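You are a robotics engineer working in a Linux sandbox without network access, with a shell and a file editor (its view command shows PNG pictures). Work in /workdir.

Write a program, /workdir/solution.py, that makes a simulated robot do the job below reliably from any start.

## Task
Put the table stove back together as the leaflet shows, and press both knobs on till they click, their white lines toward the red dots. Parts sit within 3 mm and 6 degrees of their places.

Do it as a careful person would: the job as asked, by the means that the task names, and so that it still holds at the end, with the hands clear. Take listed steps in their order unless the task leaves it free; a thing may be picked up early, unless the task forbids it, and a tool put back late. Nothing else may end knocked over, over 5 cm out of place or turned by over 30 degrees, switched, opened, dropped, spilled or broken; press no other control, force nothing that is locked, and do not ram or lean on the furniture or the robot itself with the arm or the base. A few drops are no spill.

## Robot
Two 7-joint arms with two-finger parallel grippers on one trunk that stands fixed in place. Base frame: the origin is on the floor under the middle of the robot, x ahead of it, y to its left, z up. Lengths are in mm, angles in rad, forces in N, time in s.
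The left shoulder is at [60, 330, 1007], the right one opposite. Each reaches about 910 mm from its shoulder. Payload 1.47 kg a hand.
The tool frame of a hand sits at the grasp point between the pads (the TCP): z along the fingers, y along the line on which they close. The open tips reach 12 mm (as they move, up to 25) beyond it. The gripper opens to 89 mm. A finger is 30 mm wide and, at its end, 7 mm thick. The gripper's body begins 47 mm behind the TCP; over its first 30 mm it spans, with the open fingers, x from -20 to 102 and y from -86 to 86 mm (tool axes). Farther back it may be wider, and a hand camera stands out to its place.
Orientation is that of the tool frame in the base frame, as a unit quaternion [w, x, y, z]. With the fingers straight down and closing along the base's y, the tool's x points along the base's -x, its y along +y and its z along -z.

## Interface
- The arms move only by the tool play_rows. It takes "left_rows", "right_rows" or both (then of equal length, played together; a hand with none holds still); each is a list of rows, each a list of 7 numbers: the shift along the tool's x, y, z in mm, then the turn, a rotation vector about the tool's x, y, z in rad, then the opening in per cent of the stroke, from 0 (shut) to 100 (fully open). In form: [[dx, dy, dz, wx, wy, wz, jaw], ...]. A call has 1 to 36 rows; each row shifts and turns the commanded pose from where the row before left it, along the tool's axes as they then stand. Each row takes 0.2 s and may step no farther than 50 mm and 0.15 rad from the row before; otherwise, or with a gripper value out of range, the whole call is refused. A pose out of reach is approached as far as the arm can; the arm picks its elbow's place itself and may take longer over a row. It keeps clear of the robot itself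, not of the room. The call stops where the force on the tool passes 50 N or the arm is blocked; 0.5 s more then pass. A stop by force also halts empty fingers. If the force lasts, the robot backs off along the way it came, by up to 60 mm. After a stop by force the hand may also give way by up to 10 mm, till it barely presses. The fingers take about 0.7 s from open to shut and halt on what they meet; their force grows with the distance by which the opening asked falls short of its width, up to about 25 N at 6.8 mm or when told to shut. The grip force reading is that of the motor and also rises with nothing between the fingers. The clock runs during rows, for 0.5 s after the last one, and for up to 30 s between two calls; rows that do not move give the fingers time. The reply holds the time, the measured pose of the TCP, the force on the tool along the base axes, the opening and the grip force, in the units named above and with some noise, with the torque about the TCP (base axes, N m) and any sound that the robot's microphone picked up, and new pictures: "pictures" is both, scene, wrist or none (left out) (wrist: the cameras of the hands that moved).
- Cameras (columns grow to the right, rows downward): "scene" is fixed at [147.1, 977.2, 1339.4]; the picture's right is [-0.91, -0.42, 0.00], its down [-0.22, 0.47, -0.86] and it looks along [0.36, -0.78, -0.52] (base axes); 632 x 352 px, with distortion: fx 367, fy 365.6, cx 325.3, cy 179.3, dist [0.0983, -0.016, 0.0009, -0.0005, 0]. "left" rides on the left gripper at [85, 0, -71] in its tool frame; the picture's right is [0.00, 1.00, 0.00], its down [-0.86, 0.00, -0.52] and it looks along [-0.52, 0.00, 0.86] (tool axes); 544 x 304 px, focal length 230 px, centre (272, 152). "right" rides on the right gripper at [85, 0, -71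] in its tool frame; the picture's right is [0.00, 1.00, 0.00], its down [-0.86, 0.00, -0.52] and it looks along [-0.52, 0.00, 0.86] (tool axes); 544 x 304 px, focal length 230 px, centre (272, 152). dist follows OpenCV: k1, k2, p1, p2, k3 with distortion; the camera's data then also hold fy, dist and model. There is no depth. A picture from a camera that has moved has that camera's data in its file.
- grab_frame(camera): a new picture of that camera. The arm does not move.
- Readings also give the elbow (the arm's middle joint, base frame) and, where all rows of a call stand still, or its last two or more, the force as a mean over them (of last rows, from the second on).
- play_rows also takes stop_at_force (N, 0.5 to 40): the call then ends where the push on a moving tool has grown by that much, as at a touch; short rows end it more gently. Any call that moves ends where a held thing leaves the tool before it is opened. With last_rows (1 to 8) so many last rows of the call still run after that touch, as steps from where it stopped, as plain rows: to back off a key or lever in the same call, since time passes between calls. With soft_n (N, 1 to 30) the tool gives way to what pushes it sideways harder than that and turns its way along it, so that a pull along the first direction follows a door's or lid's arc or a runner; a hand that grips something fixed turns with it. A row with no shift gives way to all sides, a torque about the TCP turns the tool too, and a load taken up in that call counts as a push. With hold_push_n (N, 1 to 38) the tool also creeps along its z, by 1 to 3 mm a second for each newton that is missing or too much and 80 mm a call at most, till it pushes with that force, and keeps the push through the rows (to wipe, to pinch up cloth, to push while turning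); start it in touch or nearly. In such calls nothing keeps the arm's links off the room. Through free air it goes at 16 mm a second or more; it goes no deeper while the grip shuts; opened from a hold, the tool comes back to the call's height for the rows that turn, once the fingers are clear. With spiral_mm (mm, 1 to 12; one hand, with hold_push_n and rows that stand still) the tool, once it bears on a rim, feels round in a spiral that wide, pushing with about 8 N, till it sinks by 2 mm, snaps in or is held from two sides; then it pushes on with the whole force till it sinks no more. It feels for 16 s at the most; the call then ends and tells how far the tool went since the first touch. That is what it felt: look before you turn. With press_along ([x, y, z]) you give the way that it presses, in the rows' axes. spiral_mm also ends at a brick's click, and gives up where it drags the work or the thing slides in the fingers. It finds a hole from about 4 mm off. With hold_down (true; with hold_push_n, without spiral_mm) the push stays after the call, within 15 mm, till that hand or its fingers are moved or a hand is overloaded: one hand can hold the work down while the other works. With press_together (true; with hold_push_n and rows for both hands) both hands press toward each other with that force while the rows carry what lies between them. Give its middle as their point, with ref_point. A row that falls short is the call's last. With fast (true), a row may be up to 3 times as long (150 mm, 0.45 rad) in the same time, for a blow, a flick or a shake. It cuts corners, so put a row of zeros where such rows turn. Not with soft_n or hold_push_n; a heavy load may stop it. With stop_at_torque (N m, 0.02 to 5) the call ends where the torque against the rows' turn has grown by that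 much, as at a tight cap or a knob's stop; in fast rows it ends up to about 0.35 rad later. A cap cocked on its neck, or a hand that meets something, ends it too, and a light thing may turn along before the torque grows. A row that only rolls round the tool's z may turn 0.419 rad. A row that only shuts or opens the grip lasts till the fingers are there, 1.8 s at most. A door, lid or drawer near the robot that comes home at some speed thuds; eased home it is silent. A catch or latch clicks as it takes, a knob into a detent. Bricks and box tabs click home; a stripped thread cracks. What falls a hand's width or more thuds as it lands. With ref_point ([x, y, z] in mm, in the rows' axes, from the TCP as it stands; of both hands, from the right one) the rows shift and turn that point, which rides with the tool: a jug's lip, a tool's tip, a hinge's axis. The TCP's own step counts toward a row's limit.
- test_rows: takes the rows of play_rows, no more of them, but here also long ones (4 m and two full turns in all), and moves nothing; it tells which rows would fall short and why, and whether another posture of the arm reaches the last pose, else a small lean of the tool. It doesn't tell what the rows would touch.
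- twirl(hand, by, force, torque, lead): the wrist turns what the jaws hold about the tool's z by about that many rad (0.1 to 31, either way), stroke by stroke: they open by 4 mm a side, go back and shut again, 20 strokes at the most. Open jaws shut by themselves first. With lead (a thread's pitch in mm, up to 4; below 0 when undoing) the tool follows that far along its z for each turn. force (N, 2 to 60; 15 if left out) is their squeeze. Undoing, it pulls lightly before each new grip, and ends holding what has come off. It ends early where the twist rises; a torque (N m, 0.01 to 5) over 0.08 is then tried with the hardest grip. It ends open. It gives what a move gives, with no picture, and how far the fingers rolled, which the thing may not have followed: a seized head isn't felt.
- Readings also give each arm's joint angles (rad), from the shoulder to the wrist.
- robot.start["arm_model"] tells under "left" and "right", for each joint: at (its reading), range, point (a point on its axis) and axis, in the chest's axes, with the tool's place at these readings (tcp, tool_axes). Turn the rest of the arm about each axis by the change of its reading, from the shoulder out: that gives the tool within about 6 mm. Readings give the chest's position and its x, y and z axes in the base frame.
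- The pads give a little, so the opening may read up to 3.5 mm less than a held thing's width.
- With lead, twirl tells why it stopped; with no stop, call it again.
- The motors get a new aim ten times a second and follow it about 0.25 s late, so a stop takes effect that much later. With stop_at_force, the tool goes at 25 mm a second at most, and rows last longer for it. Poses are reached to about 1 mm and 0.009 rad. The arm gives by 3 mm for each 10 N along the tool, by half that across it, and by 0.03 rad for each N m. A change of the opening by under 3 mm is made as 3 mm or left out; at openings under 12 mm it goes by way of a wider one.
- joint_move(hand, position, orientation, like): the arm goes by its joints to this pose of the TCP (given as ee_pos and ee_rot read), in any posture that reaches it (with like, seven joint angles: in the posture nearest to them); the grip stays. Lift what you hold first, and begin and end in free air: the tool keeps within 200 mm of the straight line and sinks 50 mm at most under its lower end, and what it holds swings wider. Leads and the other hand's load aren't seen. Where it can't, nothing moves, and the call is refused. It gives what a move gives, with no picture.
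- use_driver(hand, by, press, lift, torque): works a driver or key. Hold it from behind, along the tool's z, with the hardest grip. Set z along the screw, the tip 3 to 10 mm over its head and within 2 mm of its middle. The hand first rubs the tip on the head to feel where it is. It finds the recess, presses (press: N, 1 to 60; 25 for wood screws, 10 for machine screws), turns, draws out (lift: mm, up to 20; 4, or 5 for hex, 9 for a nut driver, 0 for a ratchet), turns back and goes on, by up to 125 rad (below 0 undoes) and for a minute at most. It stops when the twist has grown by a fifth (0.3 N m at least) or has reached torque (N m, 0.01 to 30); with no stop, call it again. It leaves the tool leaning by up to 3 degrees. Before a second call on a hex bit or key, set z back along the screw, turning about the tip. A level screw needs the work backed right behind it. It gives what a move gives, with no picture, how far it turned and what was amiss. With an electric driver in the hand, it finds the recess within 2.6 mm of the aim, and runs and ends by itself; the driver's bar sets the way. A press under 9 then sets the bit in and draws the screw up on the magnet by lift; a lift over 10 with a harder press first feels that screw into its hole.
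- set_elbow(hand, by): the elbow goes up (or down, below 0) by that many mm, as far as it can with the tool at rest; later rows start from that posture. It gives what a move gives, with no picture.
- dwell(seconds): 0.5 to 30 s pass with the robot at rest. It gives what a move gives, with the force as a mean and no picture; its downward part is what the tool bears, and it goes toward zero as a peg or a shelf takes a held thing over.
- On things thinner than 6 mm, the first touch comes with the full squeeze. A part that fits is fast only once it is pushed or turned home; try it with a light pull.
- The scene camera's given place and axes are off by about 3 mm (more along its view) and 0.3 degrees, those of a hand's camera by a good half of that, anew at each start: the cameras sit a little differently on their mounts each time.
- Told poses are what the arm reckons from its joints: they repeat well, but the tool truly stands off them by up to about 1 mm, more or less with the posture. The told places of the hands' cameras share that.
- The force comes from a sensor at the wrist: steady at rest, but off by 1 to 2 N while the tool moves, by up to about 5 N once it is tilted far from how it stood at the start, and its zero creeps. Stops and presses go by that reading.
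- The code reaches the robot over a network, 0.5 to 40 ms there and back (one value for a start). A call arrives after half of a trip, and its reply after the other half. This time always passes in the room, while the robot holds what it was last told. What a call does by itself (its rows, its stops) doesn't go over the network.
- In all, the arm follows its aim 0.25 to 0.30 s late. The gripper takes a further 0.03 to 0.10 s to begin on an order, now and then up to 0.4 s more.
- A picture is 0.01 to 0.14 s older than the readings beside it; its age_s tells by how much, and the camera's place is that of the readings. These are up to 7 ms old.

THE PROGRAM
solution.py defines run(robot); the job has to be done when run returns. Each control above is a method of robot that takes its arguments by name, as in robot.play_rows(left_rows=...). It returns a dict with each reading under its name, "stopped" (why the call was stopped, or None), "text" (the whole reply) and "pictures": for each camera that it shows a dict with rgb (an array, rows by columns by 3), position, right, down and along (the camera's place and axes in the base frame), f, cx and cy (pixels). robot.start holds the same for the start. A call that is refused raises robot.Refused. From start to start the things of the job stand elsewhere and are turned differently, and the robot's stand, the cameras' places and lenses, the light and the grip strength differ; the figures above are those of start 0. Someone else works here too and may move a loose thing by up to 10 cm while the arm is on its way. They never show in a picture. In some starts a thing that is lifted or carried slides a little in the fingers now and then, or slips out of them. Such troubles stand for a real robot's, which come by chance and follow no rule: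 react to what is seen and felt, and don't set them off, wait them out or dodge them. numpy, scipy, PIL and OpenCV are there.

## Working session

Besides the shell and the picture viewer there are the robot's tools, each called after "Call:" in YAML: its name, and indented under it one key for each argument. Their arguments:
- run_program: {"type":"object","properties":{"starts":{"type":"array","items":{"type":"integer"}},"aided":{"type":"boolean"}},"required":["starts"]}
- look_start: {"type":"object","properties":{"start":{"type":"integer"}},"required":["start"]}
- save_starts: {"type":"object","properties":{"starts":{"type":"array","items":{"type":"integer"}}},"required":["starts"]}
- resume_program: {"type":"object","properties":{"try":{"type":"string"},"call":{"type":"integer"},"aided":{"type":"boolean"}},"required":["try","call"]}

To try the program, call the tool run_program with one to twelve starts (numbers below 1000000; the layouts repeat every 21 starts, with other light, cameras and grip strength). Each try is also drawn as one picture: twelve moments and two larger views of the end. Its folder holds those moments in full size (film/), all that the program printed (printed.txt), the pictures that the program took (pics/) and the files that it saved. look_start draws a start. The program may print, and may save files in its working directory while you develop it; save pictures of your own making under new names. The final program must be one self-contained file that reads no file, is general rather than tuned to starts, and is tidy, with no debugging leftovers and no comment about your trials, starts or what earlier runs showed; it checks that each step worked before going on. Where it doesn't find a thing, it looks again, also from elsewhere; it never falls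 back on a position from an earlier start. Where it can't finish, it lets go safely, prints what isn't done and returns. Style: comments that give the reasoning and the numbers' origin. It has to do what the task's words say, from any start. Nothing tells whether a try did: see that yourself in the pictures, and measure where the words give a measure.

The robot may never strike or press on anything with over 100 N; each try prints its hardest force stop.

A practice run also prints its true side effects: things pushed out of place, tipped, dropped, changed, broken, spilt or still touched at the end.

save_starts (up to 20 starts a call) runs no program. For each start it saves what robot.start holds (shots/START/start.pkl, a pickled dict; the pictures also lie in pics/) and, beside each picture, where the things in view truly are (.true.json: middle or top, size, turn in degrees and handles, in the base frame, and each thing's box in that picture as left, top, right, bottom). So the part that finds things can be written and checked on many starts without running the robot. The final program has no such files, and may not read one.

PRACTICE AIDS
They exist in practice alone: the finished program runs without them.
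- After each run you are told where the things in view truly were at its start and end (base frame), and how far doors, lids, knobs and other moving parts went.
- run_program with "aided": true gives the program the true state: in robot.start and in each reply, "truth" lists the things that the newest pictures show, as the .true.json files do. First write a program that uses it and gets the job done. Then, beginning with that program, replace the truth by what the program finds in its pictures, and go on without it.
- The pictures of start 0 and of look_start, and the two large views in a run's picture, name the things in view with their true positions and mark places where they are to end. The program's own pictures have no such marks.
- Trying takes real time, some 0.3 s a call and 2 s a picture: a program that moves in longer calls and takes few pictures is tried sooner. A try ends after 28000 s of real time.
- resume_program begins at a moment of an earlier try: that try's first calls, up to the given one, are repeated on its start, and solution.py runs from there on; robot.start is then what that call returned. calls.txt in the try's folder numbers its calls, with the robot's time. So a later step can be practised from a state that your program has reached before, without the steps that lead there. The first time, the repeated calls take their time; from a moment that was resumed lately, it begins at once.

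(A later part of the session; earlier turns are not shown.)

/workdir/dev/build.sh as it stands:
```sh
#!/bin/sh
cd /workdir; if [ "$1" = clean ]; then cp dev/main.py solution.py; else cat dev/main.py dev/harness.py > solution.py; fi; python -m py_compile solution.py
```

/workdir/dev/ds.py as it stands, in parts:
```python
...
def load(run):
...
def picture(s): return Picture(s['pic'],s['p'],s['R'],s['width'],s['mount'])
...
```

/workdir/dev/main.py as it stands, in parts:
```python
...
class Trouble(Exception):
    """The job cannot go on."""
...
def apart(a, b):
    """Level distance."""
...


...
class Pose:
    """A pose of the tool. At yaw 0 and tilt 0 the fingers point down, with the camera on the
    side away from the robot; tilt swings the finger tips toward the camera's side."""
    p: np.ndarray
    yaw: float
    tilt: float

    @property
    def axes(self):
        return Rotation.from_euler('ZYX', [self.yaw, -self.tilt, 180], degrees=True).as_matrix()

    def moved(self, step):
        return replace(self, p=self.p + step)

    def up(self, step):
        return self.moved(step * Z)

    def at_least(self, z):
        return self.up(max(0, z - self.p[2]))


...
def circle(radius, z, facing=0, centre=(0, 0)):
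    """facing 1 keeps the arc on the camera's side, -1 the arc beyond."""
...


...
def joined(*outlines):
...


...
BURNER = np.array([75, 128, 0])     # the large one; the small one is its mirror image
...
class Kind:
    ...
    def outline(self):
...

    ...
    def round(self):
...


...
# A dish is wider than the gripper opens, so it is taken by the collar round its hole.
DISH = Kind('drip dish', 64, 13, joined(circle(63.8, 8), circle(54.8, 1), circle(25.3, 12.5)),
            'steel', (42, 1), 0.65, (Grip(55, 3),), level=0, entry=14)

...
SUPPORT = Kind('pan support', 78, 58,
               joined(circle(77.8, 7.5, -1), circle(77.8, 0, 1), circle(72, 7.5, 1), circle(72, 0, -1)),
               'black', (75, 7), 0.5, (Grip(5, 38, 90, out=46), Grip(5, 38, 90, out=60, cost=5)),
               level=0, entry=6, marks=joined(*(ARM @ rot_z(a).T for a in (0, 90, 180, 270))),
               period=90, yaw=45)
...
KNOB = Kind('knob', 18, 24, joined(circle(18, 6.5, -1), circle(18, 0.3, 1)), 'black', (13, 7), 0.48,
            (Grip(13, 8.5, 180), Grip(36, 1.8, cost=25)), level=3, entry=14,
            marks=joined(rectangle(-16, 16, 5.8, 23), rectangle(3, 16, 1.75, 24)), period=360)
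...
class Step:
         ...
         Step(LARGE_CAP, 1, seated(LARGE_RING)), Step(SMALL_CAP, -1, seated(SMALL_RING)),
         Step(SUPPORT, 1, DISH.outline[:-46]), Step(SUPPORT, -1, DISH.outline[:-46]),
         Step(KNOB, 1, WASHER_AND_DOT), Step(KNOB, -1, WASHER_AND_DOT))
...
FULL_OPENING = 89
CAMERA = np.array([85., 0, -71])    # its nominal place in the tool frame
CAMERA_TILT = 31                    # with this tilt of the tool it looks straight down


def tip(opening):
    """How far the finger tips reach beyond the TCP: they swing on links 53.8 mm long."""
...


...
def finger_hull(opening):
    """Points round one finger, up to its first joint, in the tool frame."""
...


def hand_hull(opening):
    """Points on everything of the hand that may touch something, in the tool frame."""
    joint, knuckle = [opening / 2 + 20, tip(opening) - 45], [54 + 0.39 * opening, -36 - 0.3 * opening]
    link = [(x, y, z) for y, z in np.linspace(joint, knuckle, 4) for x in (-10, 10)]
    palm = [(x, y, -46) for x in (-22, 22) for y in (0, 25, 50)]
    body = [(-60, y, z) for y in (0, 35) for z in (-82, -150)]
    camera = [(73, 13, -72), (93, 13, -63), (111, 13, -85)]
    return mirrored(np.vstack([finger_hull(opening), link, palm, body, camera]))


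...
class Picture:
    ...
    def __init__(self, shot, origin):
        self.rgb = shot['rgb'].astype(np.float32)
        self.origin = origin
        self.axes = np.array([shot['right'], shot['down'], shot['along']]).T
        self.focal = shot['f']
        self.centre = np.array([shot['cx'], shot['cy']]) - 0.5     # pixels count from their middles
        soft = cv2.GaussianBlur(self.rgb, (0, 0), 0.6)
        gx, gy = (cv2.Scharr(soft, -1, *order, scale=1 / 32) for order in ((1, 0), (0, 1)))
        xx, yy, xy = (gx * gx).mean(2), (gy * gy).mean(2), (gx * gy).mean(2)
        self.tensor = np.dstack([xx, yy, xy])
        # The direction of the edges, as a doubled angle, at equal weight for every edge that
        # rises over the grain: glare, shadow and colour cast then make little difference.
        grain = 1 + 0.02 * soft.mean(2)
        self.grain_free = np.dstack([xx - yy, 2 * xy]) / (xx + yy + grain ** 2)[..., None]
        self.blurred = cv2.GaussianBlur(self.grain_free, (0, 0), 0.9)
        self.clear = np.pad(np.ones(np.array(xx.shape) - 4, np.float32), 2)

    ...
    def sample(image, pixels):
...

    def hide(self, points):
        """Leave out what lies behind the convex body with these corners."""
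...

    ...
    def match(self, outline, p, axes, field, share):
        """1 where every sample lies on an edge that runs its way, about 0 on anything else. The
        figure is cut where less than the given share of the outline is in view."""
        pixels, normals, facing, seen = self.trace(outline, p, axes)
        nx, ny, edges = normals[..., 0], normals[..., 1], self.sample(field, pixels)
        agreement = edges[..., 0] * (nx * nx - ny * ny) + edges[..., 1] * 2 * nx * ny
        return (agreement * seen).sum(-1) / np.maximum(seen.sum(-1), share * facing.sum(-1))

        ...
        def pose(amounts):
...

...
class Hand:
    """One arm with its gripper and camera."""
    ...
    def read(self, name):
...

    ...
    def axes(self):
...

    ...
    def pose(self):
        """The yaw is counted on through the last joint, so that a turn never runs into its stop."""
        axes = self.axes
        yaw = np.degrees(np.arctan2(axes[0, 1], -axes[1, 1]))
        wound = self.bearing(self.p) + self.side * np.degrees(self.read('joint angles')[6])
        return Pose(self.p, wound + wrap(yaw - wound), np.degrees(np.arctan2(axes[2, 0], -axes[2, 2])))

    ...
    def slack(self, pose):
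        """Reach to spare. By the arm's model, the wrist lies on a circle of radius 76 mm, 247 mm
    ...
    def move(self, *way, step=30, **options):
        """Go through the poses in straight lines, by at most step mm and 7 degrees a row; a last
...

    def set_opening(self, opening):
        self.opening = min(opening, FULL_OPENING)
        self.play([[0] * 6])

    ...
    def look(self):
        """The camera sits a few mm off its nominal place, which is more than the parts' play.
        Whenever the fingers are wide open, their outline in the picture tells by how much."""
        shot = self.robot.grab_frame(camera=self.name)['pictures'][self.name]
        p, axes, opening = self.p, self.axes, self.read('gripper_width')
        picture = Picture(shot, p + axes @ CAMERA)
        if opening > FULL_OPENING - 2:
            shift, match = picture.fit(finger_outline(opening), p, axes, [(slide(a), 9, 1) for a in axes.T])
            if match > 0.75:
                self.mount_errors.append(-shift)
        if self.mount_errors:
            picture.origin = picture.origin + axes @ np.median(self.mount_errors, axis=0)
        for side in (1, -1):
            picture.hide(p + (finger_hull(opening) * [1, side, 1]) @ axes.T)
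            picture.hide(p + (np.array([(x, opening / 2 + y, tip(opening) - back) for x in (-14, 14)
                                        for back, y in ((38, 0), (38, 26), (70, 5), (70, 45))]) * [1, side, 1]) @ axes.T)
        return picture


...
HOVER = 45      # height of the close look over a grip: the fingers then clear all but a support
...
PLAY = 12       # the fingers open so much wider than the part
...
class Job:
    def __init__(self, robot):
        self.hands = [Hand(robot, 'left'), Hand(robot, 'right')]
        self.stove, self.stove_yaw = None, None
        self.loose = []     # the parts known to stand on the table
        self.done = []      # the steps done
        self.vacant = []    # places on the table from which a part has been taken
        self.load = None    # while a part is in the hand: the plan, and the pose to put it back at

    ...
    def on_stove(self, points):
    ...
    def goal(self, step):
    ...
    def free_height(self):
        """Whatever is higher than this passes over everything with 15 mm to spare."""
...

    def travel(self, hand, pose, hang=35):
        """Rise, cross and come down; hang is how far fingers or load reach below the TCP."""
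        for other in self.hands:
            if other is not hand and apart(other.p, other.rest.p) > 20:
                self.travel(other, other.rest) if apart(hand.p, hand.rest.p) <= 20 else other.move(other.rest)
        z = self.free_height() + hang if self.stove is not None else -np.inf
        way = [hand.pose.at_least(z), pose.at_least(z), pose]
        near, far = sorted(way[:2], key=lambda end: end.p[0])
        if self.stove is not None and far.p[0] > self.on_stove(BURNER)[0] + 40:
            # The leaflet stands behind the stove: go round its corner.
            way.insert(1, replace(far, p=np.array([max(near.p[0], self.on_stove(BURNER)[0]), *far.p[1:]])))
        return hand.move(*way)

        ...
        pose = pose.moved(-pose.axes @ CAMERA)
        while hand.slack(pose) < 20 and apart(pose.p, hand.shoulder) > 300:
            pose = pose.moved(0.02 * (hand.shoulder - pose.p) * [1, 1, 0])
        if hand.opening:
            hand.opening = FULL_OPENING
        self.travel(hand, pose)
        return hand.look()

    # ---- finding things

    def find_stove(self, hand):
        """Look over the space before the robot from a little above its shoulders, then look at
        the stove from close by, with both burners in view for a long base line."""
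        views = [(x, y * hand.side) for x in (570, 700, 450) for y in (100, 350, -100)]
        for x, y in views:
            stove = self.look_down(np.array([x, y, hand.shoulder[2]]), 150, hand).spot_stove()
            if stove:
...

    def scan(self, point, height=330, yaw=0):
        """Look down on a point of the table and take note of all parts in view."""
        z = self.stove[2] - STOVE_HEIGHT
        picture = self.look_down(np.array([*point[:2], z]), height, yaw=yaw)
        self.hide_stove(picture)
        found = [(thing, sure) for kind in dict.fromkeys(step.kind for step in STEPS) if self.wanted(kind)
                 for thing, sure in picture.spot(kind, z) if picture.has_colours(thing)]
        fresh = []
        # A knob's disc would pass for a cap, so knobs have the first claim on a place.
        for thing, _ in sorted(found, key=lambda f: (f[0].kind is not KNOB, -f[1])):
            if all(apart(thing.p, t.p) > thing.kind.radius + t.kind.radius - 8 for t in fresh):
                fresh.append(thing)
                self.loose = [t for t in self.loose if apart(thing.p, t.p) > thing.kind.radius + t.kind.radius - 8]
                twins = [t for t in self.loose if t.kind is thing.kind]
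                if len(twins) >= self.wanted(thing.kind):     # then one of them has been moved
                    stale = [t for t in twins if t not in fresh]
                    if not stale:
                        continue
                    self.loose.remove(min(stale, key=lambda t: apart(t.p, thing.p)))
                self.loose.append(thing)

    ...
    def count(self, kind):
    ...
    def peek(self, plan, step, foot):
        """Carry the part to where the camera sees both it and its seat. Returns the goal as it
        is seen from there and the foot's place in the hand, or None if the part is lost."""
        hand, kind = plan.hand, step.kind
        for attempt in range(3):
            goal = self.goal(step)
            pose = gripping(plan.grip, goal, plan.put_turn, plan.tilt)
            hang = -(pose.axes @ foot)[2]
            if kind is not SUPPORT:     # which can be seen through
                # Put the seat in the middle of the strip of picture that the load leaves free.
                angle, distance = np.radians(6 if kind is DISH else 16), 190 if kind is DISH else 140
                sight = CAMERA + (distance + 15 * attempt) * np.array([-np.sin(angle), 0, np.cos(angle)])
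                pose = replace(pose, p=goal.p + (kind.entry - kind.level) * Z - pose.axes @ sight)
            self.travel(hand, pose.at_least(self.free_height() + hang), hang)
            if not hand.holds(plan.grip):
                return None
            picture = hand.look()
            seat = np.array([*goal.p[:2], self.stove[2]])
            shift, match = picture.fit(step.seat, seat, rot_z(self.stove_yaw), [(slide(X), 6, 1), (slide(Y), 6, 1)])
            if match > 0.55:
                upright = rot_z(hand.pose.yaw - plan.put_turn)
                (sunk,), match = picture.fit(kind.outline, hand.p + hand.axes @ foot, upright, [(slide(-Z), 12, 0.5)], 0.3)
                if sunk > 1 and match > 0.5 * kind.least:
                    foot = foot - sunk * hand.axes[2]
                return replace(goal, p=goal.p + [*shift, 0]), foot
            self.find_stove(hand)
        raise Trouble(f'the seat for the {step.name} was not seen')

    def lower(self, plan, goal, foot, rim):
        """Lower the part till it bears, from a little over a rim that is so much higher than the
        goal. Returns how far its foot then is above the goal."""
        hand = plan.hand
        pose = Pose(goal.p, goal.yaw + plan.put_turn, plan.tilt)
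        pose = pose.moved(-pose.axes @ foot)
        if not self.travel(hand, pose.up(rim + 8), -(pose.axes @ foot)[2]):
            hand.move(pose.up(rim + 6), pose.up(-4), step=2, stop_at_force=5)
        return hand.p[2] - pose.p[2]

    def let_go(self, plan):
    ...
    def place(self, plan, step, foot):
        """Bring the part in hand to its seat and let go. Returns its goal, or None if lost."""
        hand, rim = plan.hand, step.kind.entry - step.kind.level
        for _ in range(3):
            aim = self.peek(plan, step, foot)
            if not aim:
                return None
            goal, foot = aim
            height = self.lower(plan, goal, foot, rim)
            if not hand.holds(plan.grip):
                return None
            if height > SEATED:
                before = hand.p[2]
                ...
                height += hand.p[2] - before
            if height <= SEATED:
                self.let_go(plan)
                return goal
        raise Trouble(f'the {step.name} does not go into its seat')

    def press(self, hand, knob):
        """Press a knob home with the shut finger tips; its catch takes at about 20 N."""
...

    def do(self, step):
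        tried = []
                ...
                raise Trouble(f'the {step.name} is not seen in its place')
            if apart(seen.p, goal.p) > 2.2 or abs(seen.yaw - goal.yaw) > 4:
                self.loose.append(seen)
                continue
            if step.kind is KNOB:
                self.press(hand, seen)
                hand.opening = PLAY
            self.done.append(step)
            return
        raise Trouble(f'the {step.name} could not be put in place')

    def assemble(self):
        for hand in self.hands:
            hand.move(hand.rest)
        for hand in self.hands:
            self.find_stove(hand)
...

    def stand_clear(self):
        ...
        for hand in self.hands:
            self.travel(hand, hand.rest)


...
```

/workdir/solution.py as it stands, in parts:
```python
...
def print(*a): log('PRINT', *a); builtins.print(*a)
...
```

```bash
cd /workdir; cut -c1-130 runs/018_start12/joints.txt; tail -22 runs/018_start12/log.txt | cut -c1-200
```

```text
1 play_rows left [ 359.  440. 1060.] [-19. -40.  -3. 138.   2.  72. -22.] [ -81.  286. 1266.] [0.6, 0.1, 0.3]
2 play_rows right [ 360. -439. 1060.] [ 11. -44. -23. 138. -16.  74.  -5.] [-102. -383. 1251.] [0.2, -0.1, 0.1]
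3 play_rows left [ 535.   99. 1052.] [-20. -14.  47. 124.  -6.  39.  33.] [  40.  281. 1300.] [1.2, 0.6, 0.6]
5 play_rows left [622. -99. 957.] [ 11.  41.  46.  81. -62.  59.  74.] [ 268.  252. 1205.] [0.8, 0.7, 0.5]
7 play_rows left [ 360.  440. 1060.] [-28. -39.   4. 138.   7.  73. -27.] [ -66.  257. 1267.] [0.5, 0.1, -0.2]
8 play_rows right [ 535. -101. 1053.] [ 19. -10.  11. 124. -20.  40.  43.] [  58. -320. 1305.] [0.4, 0.1, 0.6]
10 play_rows right [ 621. -102.  958.] [ 16.  11.   8. 116. -30.  28.  48.] [ 159. -293. 1285.] [0.0, -0.1, 0.2]
12 play_rows right [ 358. -439. 1060.] [  3. -43. -18. 139. -11.  73.  -9.] [-102. -355. 1256.] [0.5, 0.4, 0.5]
13 play_rows left [473.  30. 964.] [-41. -30.  79. 133.  17.  30.  30.] [ -11.  202. 1266.] [1.2, 0.7, 0.8]
15 play_rows left [512. 319. 965.] [-26. -22.  29. 150.  24.  20. -16.] [   9.  277. 1295.] [1.3, 0.7, 0.6]
17 play_rows left [752. 298. 965.] [-25.  28.  33.  96. -31.  31.  23.] [ 233.  381. 1244.] [1.3, 0.6, 0.7]
19 play_rows left [ 361.  440. 1061.] [-45. -41.  16. 137.  17.  75. -36.] [ -39.  210. 1261.] [0.5, 0.4, 0.2]
20 play_rows right [ 470. -230.  964.] [  7. -26.   9. 154. -10.  23.  24.] [ -24. -331. 1293.] [0.3, 0.2, 0.4]
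22 play_rows right [ 511. -522.  967.] [ 19. -16. -45. 141.   7.  22. -33.] [  29. -380. 1299.] [0.4, 0.3, 0.3]
24 play_rows right [ 750. -500.  964.] [ 15.  35. -40.  88.  46.  40. -43.] [ 263. -309. 1224.] [0.7, 0.1, 0.4]
26 play_rows right [431. -61. 964.] [ 63. -16. -20. 141. -44.  39.  74.] [  62. -366. 1302.] [0.5, 0.3, -0.2]
28 play_rows right [ 359. -440. 1059.] [ 47. -63. -41. 135. -39.  89.  19.] [ -80. -531. 1175.] [0.4, 0.5, 0.3]
29 play_rows left [589. 303. 811.] [-34.  24.  37. 123. -28.  31.  23.] [ 207.  391. 1259.] [0.3, 0.5, 0.2]
31 play_rows left [589. 303. 768.] [-31.  30.  32. 122. -36.  26.  29.] [ 232.  399. 1240.] [0.3, 0.6, 0.2]
33 play_rows left [589. 303. 768.] [-31.  30.  32. 122. -36.  26.  29.] [ 232.  399. 1240.] [0.4, 0.6, 0.3]
34 play_rows left [639.  69. 931.] [-13.  36.  48.  89. -30.  59.  12.] [ 263.  336. 1224.] [0.6, 0.1, -0.5]
36 play_rows left [712.  27. 862.] [  3.  56.  40.  62. -36.  62.  10.] [ 324.  283. 1136.] [0.6, 0.2, -0.5]
37 play_rows left [714.  27. 840.] [  3.  58.  39.  63. -36.  60.  10.] [ 328.  283. 1129.] [0.6, 0.1, 0.8]
38 play_rows left [714.  27. 840.] [  3.  58.  39.  63. -36.  60.  10.] [ 328.  283. 1129.] [0.6, 0.1, 0.2]
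39 play_rows left [714.  27. 885.] [  4.  55.  39.  60. -34.  65.   9.] [ 321.  280. 1142.] [0.7, 0.3, 0.2]
41 play_rows left [ 360.  439. 1060.] [-45. -42.  16. 138.  17.  74. -36.] [ -41.  208. 1259.] [0.4, 0.2, 0.2]
42 play_rows right [ 514. -586.  810.] [  90.  -51. -109.  112.  -56.   62.   36.] [ 110. -567. 1179.] [0.1, 0.2, 0.4]
44 play_rows right [ 513. -588.  766.] [  93.  -54. -114.  112.  -61.   58.   38.] [ 120. -578. 1161.] [0.6, 0.5, 0.7]
46 play_rows right [ 513. -588.  766.] [  93.  -54. -114.  112.  -61.   58.   39.] [ 121. -577. 1161.] [0.6, 0.9, 3.3]
47 play_rows right [ 650. -246.  944.] [ 139.  -51. -104.   84.  -50.   83.   21.] [ 272. -446. 1181.] [0.6, -0.2, 0.0]
49 play_rows right [ 712. -227.  860.] [ 154.  -64. -114.   67.  -56.   81.   18.] [ 326. -405. 1119.] [0.4, 0.3, -0.2]
50 play_rows right [ 713. -228.  838.] [ 154.  -65. -114.   69.  -57.   79.   19.] [ 328. -408. 1111.] [-0.1, 0.2, 3.8]
51 play_rows right [ 712. -228.  836.] [ 154.  -65. -114.   69.  -58.   78.   19.] [ 328. -409. 1110.] [0.6, 0.0, 0.4]
52 play_rows right [ 712. -228.  880.] [ 155.  -62. -112.   66.  -56.   83.   18.] [ 324. -402. 1125.] [0.8, 0.5, 0.1]
54 play_rows right [506.  64. 823.] [ 162.  -57. -108.  107.  -71.   54.   38.] [ 318. -362. 1151.] [0.2, 0.4, 0.6]
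56 play_rows right [504.  64. 779.] [ 164.  -61. -112.  108.  -76.   50.   41.] [ 328. -356. 1134.] [0.1, 0.1, -0.4]
58 play_rows right [503.  64. 779.] [ 164.  -61. -112.  108.  -76.   50.   41.] [ 328. -356. 1134.] [0.1, 0.1, -0.2]
59 play_rows right [659.  -4. 880.] [ 164.  -60. -110.   82.  -65.   63.   30.] [ 326. -355. 1137.] [0.5, 0.0, -1.0]
61 play_rows right [707.  26. 880.] [175. -80. -91.  59. -88.  81.  25.] [ 352. -301. 1059.] [0.2, 0.3, -1.0]
62 play_rows right [712.  24. 865.] [175. -82. -89.  59. -90.  81.  26.] [ 354. -303. 1048.] [0.6, 0.0, 0.9]
63 play_rows right [711.  28. 862.] [175. -82. -90.  59. -90.  80.  26.] [ 353. -301. 1048.] [3.9, -1.4, 7.6]
64 play_rows right [711.  28. 862.] [175. -82. -90.  59. -90.  80.  26.] [ 353. -301. 1048.] [1.0, 0.3, 0.8]
66 play_rows right [712.  27. 870.] [175. -81. -90.  59. -89.  81.  26.] [ 353. -301. 1052.] [0.1, 0.0, -0.5]
68 play_rows right [ 534. -350. 1053.] [ 93. -79. -55. 130. -81.  88.  48.] [ 116. -609. 1094.] [0.5, 0.5, -0.3]
70 play_rows right [621. -99. 955.] [138. -67. -81. 111. -96.  79.  73.] [ 293. -471. 1128.] [0.6, 0.2, -0.5]
72 play_rows right [ 534.  100. 1053.] [174. -56. -84.  87. -87.  93.  82.] [ 303. -303. 1177.] [0.6, 0.3, -0.3]
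74 play_rows right [ 622. -102.  955.] [138. -67. -82. 111. -95.  79.  73.] [ 292. -471. 1130.] [0.5, 0.3, -0.8]
76 play_rows right [ 664. -100. 1053.] [145. -63. -77.  93. -89.  85.  62.] [ 298. -435. 1152.] [0.5, 0.1, -0.2]
78 play_rows right [ 663. -350. 1052.] [111. -73. -68. 105. -87.  82.  41.] [ 204. -568. 1113.] [0.6, 0.7, -0.5]
80 play_rows right [621. -98. 954.] [138. -68. -81. 111. -96.  80.  73.] [ 295. -471. 1124.] [0.7, 0.4, -0.2]
82 play_rows right [ 656.   61. 1034.] [175. -63. -88.  72. -94.  88.  68.] [ 324. -298. 1140.] [0.1, 0.4, -0.7]
84 play_rows right [ 414. -100. 1052.] [126. -65. -50. 134. -76.  98.  88.] [ 241. -510. 1161.] [0.7, 0.4, -0.3]
86 play_rows right [ 621. -102.  960.] [138. -70. -79. 111. -97.  83.  73.] [ 297. -474. 1116.] [0.4, 0.1, -0.6]
88 play_rows right [ 415. -350. 1052.] [ 83. -92. -40. 147. -72.  98.  52.] [  56. -626. 1038.] [0.3, 0.1, -0.8]
90 play_rows right [ 619. -102.  961.] [138. -69. -80. 111. -96.  82.  72.] [ 295. -474. 1120.] [0.1, 0.1, -0.8]
92 play_rows right [ 414.  100. 1052.] [170. -52. -75. 103. -81.  98.  96.] [ 289. -319. 1197.] [0.5, 0.6, -0.6]
94 play_rows right [ 622. -101.  961.] [138. -69. -80. 111. -96.  82.  73.] [ 296. -472. 1119.] [0.2, 0.3, -0.4]
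96 play_rows right [503.  64. 799.] [158. -83. -93. 108. -94.  74.  42.] [ 349. -391. 1041.] [0.2, 0.2, -0.5]
97 play_rows right [504.  65. 780.] [159. -83. -95. 107. -96.  73.  43.] [ 351. -387. 1036.] [0.5, -0.2, 1.0]
98 play_rows right [504.  65. 780.] [159. -83. -95. 107. -96.  73.  43.] [ 351. -387. 1036.] [0.2, -0.1, 0.5]
99 play_rows right [504.  64. 825.] [158. -80. -91. 107. -91.  75.  41.] [ 348. -389. 1056.] [0.6, -0.3, 0.2]
100 play_rows right [ 359. -440. 1059.] [ 79. -89. -39. 131. -57. 118.  40.] [  38. -623. 1054.] [0.8, 0.2, 0.4]
101 play_rows left [ 360.  440. 1060.] [-45. -41.  16. 138.  16.  75. -36.] [ -40.  210. 1261.] [0.7, 0.4, 0.3]
102 play_rows right [ 360. -440. 1060.] [ 80. -89. -39. 131. -58. 118.  40.] [  39. -623. 1055.] [0.4, 0.0, 0.0]
[ 32   105]   see #12 match 0.84 shift [-0.2  0.1] err [0.1 0.1 0.4]
[ 35   110]   peek #13 [0.78, 0.81] seat [-0.6  0.5  0. ] sunk [-0.2] w 55.7 true slide [-0.7 -0.1  0. ] tilt 0 
[ 37   116]   lower -0.2 [0.6, 0.1, 0.8]
[ 40   119]   see #14 match 0.9 shift [ 0.8 -0.2] err [-0.2  0.4  0.4]
[ 40   119] plan drip dish [ 513.4 -586.5  739.9] right cost 2 w 55 out 0 tilt 0 yaw -30>15
[ 43   128]   see #15 match 0.94 shift [-0.2 -0.5] err [0.2 0.  0.4]
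[ 45   131]   see #16 match 0.82 shift [-0.4  0.4] err [-0.2  0.4  0.4]
[ 48   137]   peek #17 [0.85, 0.75] seat [-0.3  1.1  0. ] sunk [-0.] w 54.8 true slide [ 0.4 -0.1  0. ] tilt 0 
[ 50   142]   lower -0.2 [-0.1, 0.2, 3.8]
[ 53   145]   see #18 match 0.88 shift [ 0.6 -0.6] err [-0.5 -0.3  0.4]
[ 53   145] plan large burner cup [503.4  61.3 739.9] right cost 20 w 56 out 0 tilt 15 yaw 45>30
[ 55   149]   see #19 match 0.9 shift [-0.9  1.1] err [-0.6  0.4 -0.1]
[ 57   152]   see #20 match 0.87 shift [-0.3 -0. ] err [-0.9  0.4 -0.1]
[ 60   156]   peek #21 [0.94, 0.75] seat [-0.2  0.8  0. ] sunk [-0.1] w 54.8 true slide [-0.1  0.3 -0.1] tilt 1 
[ 61   158]    ! play_rows ['right hand out of reach, approached as far as the arm can: row 4 (row 4: joint 1 at its end (1 is at the shoulder); short by 7.0 mm and 0.0 rad)']
[ 62   162]   lower 11.9 [0.6, 0.0, 0.9]
[ 63   179]    ! play_rows ['right hand out of reach, approached as far as the arm can: row 2 (row 2: joint 1 at its end (1 is at the shoulder); short by 0.0 mm and 0.0 rad)', 'the right tool went sin
[ 64   180]    ! play_rows ['right hand out of reach, approached as far as the arm can: row 1 (row 1: joint 1 at its end (1 is at the shoulder); short by 12.0 mm and 0.0 rad)']
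[ 66   180]    ! play_rows ['right hand out of reach, approached as far as the arm can: row 1 (row 1: joint 1 at its end (1 is at the shoulder); short by 5.0 mm and 0.0 rad)']
[ 82   204]    ! play_rows ['right hand out of reach, approached as far as the arm can: row 8 (row 8: joint 1 at its end (1 is at the shoulder); short by 17.0 mm and 0.0 rad)']
[ 95   225] PRINT Stopped: the stove was not found. Not done: large burner cup on the left, small burner cup on the right, large burner ring on the left, small burner ring on the right, large burner c
[102   242] cpu 33.685282118
```

```bash
cd /workdir; grep -n "slipped\|LOST" runs/*/log.txt | cut -c1-200; python dev/sheet.py 018_start12 22,23,24,25 1 2
```

```text
runs/010_start0/log.txt:52:drip dish        l tilt 0 yaw 21>-19 gap 46 slack 74 w 0.0 0.0 inhand [-309.6   32.6   94.6] tilt 0 LOST None {'name': 'drip dish', 'centre': [547.0, 513.0, 746.0], 'size': 
runs/015_start11/log.txt:59:[131   279]   peek LOST (array([799., 388., 740.]), 169.0, 0)
runs/015_start11/log.txt:60:[131   279] PRINT The pan support on the left slipped out of the fingers.
runs/015_start4/log.txt:31:[ 71   173]   peek LOST (array([ 505., -179.,  740.]), -27.0, 0)
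runs/015_start4/log.txt:32:[ 71   173] PRINT The small burner cup on the right slipped out of the fingers.
```

View /workdir/view/a.png

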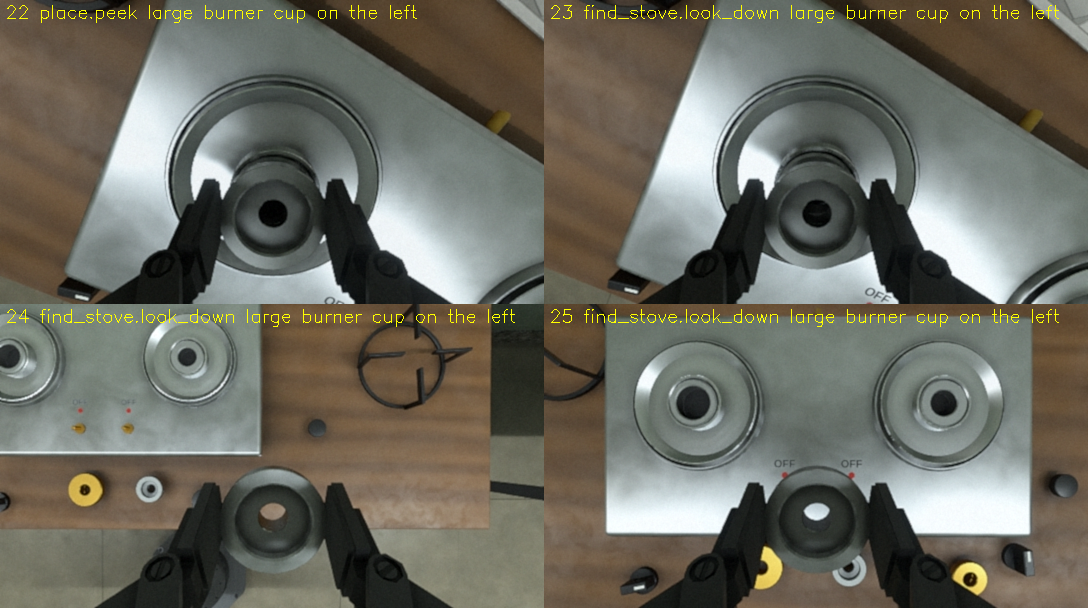

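```bash
cd /workdir; cat dev/main.py > solution.py; cat >> solution.py <<'E'

np.set_printoptions(precision=2, suppress=True, linewidth=200)
def run(robot):
    job = Job(robot); h = job.hands[1]
    def show(tag): print(tag, h.reply.get('time'), h.p, np.degrees(h.read('joint angles')).round(), h.read('elbow'), h.pose.yaw, [l[:200] for l in h.reply['text'].split('\n') if not l.startswith(('left_','right_','chest','time'))])
    show('start')
    r = robot.test_rows(right_rows=[[350,460,190,0,0,0,100],[0,0,0,0,0,0.5,100]])
    print({k:v for k,v in r.items() if k!='pictures'})
    h.reply = robot.joint_move(hand='right', position=h.p.tolist(), orientation=list(h.read('ee_rot')), like=np.radians([-20,-40,0,138,0,72,-20]).tolist())
    show('jm')
    for p,yaw,tilt in (((514,-586,930),-30,0),((650,-246,944),15,0),((506,64,923),45,15),((713,27,880),30,15)):
        h.move(Pose(np.array(p,float),yaw,tilt)); show('mv')
    h.reply = robot.set_elbow(hand='right', by=300); show('elbow')
    h.move(h.rest); show('rest')
    h.reply = robot.set_elbow(hand='right', by=300); show('elbow')
E
```

```text
(no output)
```

Call:
resume_program:
  try: "018_start12"
  call: 102

```text
start 12: the program ran to its end; ended at 263 s after 9 calls; force stops 0; side effects: none; picture: runs/019_start12/film.png
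truly, at the start (base frame, mm): drip dish middle [588.0, 303.0, 746.0], turned -56.0 degrees; large burner cup middle [503.0, 62.0, 752.0], turned -86.0 degrees; large burner ring middle [510.0, -25.0, 748.0], turned 163.0 degrees; large burner cap middle [490.0, -232.0, 748.0], turned -90.0 degrees; pan support middle [811.0, 260.0, 769.0], turned -82.0 degrees; drip dish middle [513.0, -587.0, 746.0], turned 39.0 degrees; small burner cup middle [512.0, -141.0, 752.0], turned 108.0 degrees; small burner ring middle [495.0, -302.0, 748.0], turned -94.0 degrees; small burner cap middle [618.0, -430.0, 748.0], turned -126.0 degrees; pan support middle [733.0, -584.0, 769.0], turned 49.0 degrees; stove knob middle [486.0, 139.0, 752.0], turned -168.0 degrees; stove knob middle [520.0, -373.0, 752.0], turned -84.0 degrees; table stove middle [701.0, -100.0, 783.0], turned -90.0 degrees
truly, at the end (base frame, mm): drip dish middle [713.0, 27.0, 818.0], turned -86.0 degrees; large burner cup middle [500.0, 61.0, 752.0], turned -90.0 degrees; large burner ring middle [510.0, -25.0, 748.0], turned 163.0 degrees; large burner cap middle [490.0, -232.0, 748.0], turned -90.0 degrees; pan support middle [811.0, 260.0, 769.0], turned -82.0 degrees; drip dish middle [713.0, -229.0, 818.0], turned 84.0 degrees; small burner cup middle [512.0, -141.0, 752.0], turned 108.0 degrees; small burner ring middle [495.0, -302.0, 748.0], turned -94.0 degrees; small burner cap middle [618.0, -430.0, 748.0], turned -126.0 degrees; pan support middle [733.0, -584.0, 769.0], turned 49.0 degrees; stove knob middle [486.0, 139.0, 752.0], turned -168.0 degrees; stove knob middle [520.0, -373.0, 752.0], turned -84.0 degrees
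start 241.8 [ 360.2 -439.8 1059.8] [ 80. -89. -39. 131. -58. 118.  40.] [39.0, -623.0, 1055.0] -0.1040742071190408 ["right joints allow a turn about the tool's z of: [4.712, -4.014]"]
{'stopped': None, 'text': 'right hand would fall short: row 1, 2 (row 1: the arm is stretched; short by 166.0 mm and 0.0 rad; no clear posture reaches the last pose from here)', 'right hand would fall short': 'row 1, 2 (row 1: the arm is stretched; short by 166.0 mm and 0.0 rad; no clear posture reaches the last pose from here)'}
jm 244.5 [ 359.9 -440.1 1060. ] [-19. -39.  -3. 138.   2.  72. -22.] [-79.0, -285.9, 1267.1] 0.2284003894902149 []
mv 247.1 [ 514.1 -586.2  929.4] [-25.  12.  -5. 109.   1.  59.  -0.] [159.0, -380.9, 1283.2] -30.2688510100837 ["right joints allow a turn about the tool's z of: [3.142, -3.142]"]
mv 250.5 [ 650.2 -246.4  944.8] [-1. 26. 12. 86. -6. 68. -3.] [235.0, -322.8, 1248.3] 14.818353426724062 ["right joints allow a turn about the tool's z of: [3.316, -3.316]"]
mv 253.7 [505.5  64.2 923.6] [ 18.  18.  26. 109. -10.  41.   3.] [181.1, -268.0, 1272.1] 45.22161496694429 ["right joints allow a turn about the tool's z of: [3.142, -3.665]"]
mv 256.1 [712.3  26.2 879.5] [ 20.  51.  15.  61. -14.  54.   5.] [300.1, -227.1, 1149.9] 29.7742289421078 ["right joints allow a turn about the tool's z of: [3.316, -3.316]"]
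elbow 256.9 [712.7  26.2 880.2] [ 20.  51.  15.  61. -14.  54.   5.] [300.1, -227.0, 1150.8] 29.770113382394193 ['right hand out of reach, approached as far as the arm can: row 1']
rest 261.9 [ 361.8 -441.2 1058.7] [-14. -39.  -6. 138.  -1.  72. -19.] [-81.9, -300.1, 1266.9] 0.019947288378812544 ["right joints allow a turn about the tool's z of: [4.712, -4.014]"]
elbow 262.8 [ 361.6 -441.2 1058.5] [-14. -39.  -6. 138.  -1.  72. -19.] [-81.9, -300.1, 1266.9] 0.01972142245622166 ['right hand out of reach, approached as far as the arm can: row 1']
```

```bash
cd /workdir; cp dev/main.py dev/main_v1.py; python - <<'E'
s=open('dev/main.py').read()
def rep(a,b,n=1):
    global s
    assert s.count(a)>=1, a
    if n==1: assert s.count(a)==1, (s.count(a), a)
    s=s.replace(a,b)

rep("grain_free","edges",0)
rep("""        nx, ny, edges = normals[..., 0], normals[..., 1], self.sample(field, pixels)
        agreement = edges[..., 0] * (nx * nx - ny * ny) + edges[..., 1] * 2 * nx * ny
""","""        nx, ny, edge = normals[..., 0], normals[..., 1], self.sample(field, pixels)
        agreement = edge[..., 0] * (nx * nx - ny * ny) + edge[..., 1] * 2 * nx * ny
""")
rep("""DISH = Kind('drip dish', 64, 13, joined(circle(63.8, 8), circle(54.8, 1), circle(25.3, 12.5)),
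""","""DISH_RIM = joined(circle(63.8, 8), circle(54.8, 1))
DISH = Kind('drip dish', 64, 13, joined(DISH_RIM, circle(25.3, 12.5)),
""")
rep("Step(SUPPORT, 1, DISH.outline[:-46]), Step(SUPPORT, -1, DISH.outline[:-46]),","Step(SUPPORT, 1, DISH_RIM), Step(SUPPORT, -1, DISH_RIM),")
rep("""CAMERA_TILT = 31                    # with this tilt of the tool it looks straight down
""","""CAMERA_TILT = 31                    # with this tilt of the tool it looks straight down
REST_JOINTS = np.radians([-20, -40, 0, 138, 0, 72, -20])    # at Hand.rest, with the elbow on top
""")
rep("""def hand_hull(opening):""","""def link_hull(opening):
    \"\"\"Points round the links that carry one finger, in the tool frame.\"\"\"
    return np.array([(x, opening / 2 + y, tip(opening) - back)
                     for back, y in ((38, 0), (38, 26), (70, 5), (70, 45)) for x in (-14, 14)])


def hand_hull(opening):""")
rep("""        for side in (1, -1):
            picture.hide(p + (finger_hull(opening) * [1, side, 1]) @ axes.T)
            picture.hide(p + (np.array([(x, opening / 2 + y, tip(opening) - back) for x in (-14, 14)
                                        for back, y in ((38, 0), (38, 26), (70, 5), (70, 45))]) * [1, side, 1]) @ axes.T)
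""","""        for hull, side in itertools.product((finger_hull, link_hull), (1, -1)):
            picture.hide(p + (hull(opening) * [1, side, 1]) @ axes.T)
""")
rep("""    def set_opening(self, opening):""","""    def unwind(self):
        \"\"\"Left to itself the elbow drifts outward, till the first joint meets its stop. This
        puts it back on top; the arm has to be at its place of rest, far from everything.\"\"\"
        if abs(self.joints - REST_JOINTS)[[0, 2]].max() > np.radians(25):
            try:
                self.reply = self.robot.joint_move(hand=self.name, position=self.p.tolist(),
                                                   orientation=list(self.read('ee_rot')), like=REST_JOINTS.tolist())
            except self.robot.Refused:
                self.reply = self.robot.set_elbow(hand=self.name, by=300)

    def set_opening(self, opening):""")
rep("""    @property
    def pose(self):
        \"\"\"The yaw""","""    @property
    def joints(self):
        return np.array(self.read('joint angles'))

    @property
    def pose(self):
        \"\"\"The yaw""")
rep("np.degrees(self.read('joint angles')[6])","np.degrees(self.joints[6])")

a=s.index("    def travel(self"); b=s.index("    # ---- finding things")
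s=s[:a]+'''    def cross(self, hand, pose, hang):
        """Rise, cross and come down; hang is how far fingers or load reach below the TCP."""
        if self.stove is None:
            return hand.move(pose)
        z, corner = self.free_height() + hang, self.on_stove(BURNER)[0]
        way = [hand.pose.at_least(z), pose.at_least(z), pose]
        near, far = sorted(way[:2], key=lambda end: end.p[0])
        if far.p[0] > corner + 40:      # the leaflet stands behind the stove: go round it
            way.insert(1, far.moved((max(near.p[0], corner) - far.p[0]) * X))
        return hand.move(*way)

    def park(self, hand, hang=35):
        """A load is kept upright on the way."""
        loaded = self.load and self.load[0].hand is hand
        self.cross(hand, replace(hand.rest, tilt=hand.pose.tilt) if loaded else hand.rest, hang)
        hand.unwind()

    def travel(self, hand, pose, hang=35):
        """Bring one hand to a pose, with the other out of the way. Returns whether it got there."""
        for other in self.hands:
            if other is not hand and apart(other.p, other.rest.p) > 20:
                self.park(other)
        if abs(hand.joints[2]) > np.radians(90):    # the upper arm has rolled over
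            self.park(hand, hang)
        if not self.cross(hand, pose, hang) and np.linalg.norm(hand.p - pose.p) > 4:
            self.park(hand, hang)
            self.cross(hand, pose, hang)
        return np.linalg.norm(hand.p - pose.p) <= 4

    def look_down(self, point, height, hand=None):
        """A picture straight down on a point, or from as near to above it as the arm reaches."""
        hand = hand or self.hands[int(point[1] < 0)]
        pose = Pose(point + height * Z, 0, CAMERA_TILT)
        pose = pose.moved(-pose.axes @ CAMERA)
        while hand.slack(pose) < 20 and apart(pose.p, hand.shoulder) > 300:
            pose = pose.moved(0.02 * (hand.shoulder - pose.p) * [1, 1, 0])
        self.travel(hand, pose.at_least(min(pose.p[2], hand.p[2])))
        if hand.opening < FULL_OPENING:
            hand.set_opening(FULL_OPENING)
        return hand.look()

'''.replace("pose.at_least(min(pose.p[2], hand.p[2]))","pose")+s[b:]
rep("def scan(self, point, height=330, yaw=0):","def scan(self, point, height=330):")
rep("height, yaw=yaw)","height)")
rep("""            self.find_stove(hand)
        raise Trouble(f'the seat""","""            self.find_stove(next(other for other in self.hands if other is not hand))
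        raise Trouble(f'the seat""")
rep("        if not self.travel(hand, pose.up(rim + 8)","        if self.travel(hand, pose.up(rim + 8)")
rep("        self.vacant = []    # places on the table from which a part has been taken\n","")
a=s.index("    def press(self"); b=s.index("    def do(self")
s=s[:a]+'''    def press(self, knob):
        """Press a knob home with the shut finger tips; its catch takes at about 20 N. The hand
        stands upright for this, since a leaning one also pushes sideways and cocks the knob.
        Returns whether it clicked."""
        pose = Pose(knob.p + (KNOB.height + tip(0)) * Z, knob.yaw, 0)
        hand = max(self.hands, key=lambda hand: min(hand.slack(pose), 20) - apart(hand.p, pose.p) / 100)
        hand.set_opening(0)
        hand.sounds = ''
        for force in (28, 38):
            if self.travel(hand, pose.up(8)):
                hand.move(pose.up(-25), step=1.5, stop_at_force=force)
                hand.move(pose.up(HOVER), step=10)
            if 'snap' in hand.sounds or 'click' in hand.sounds:
                return True
        return False

'''+s[b:]
rep("""            if apart(seen.p, goal.p) > 2.2 or abs(seen.yaw - goal.yaw) > 4:
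                self.loose.append(seen)
                continue
            if step.kind is KNOB:
                self.press(hand, seen)
                hand.opening = PLAY
            self.done.append(step)
            return
""","""            in_place = apart(seen.p, goal.p) < 2.2 and abs(seen.yaw - goal.yaw) < 4
            if in_place and (step.kind is not KNOB or self.press(seen)):
                self.done.append(step)
                return
            self.loose.append(seen)
""")
rep("""            hand.move(hand.rest)
""","""            self.park(hand)
""")
rep("""            self.travel(hand, hand.rest)
""","""            self.park(hand)
""")
rep("""            self.let_go(plan)
        for hand in self.hands:""","""            self.let_go(plan)
        for hand in self.hands:""")
open('dev/main.py','w').write(s)
E
dev/build.sh
```

```text
(no output)
```

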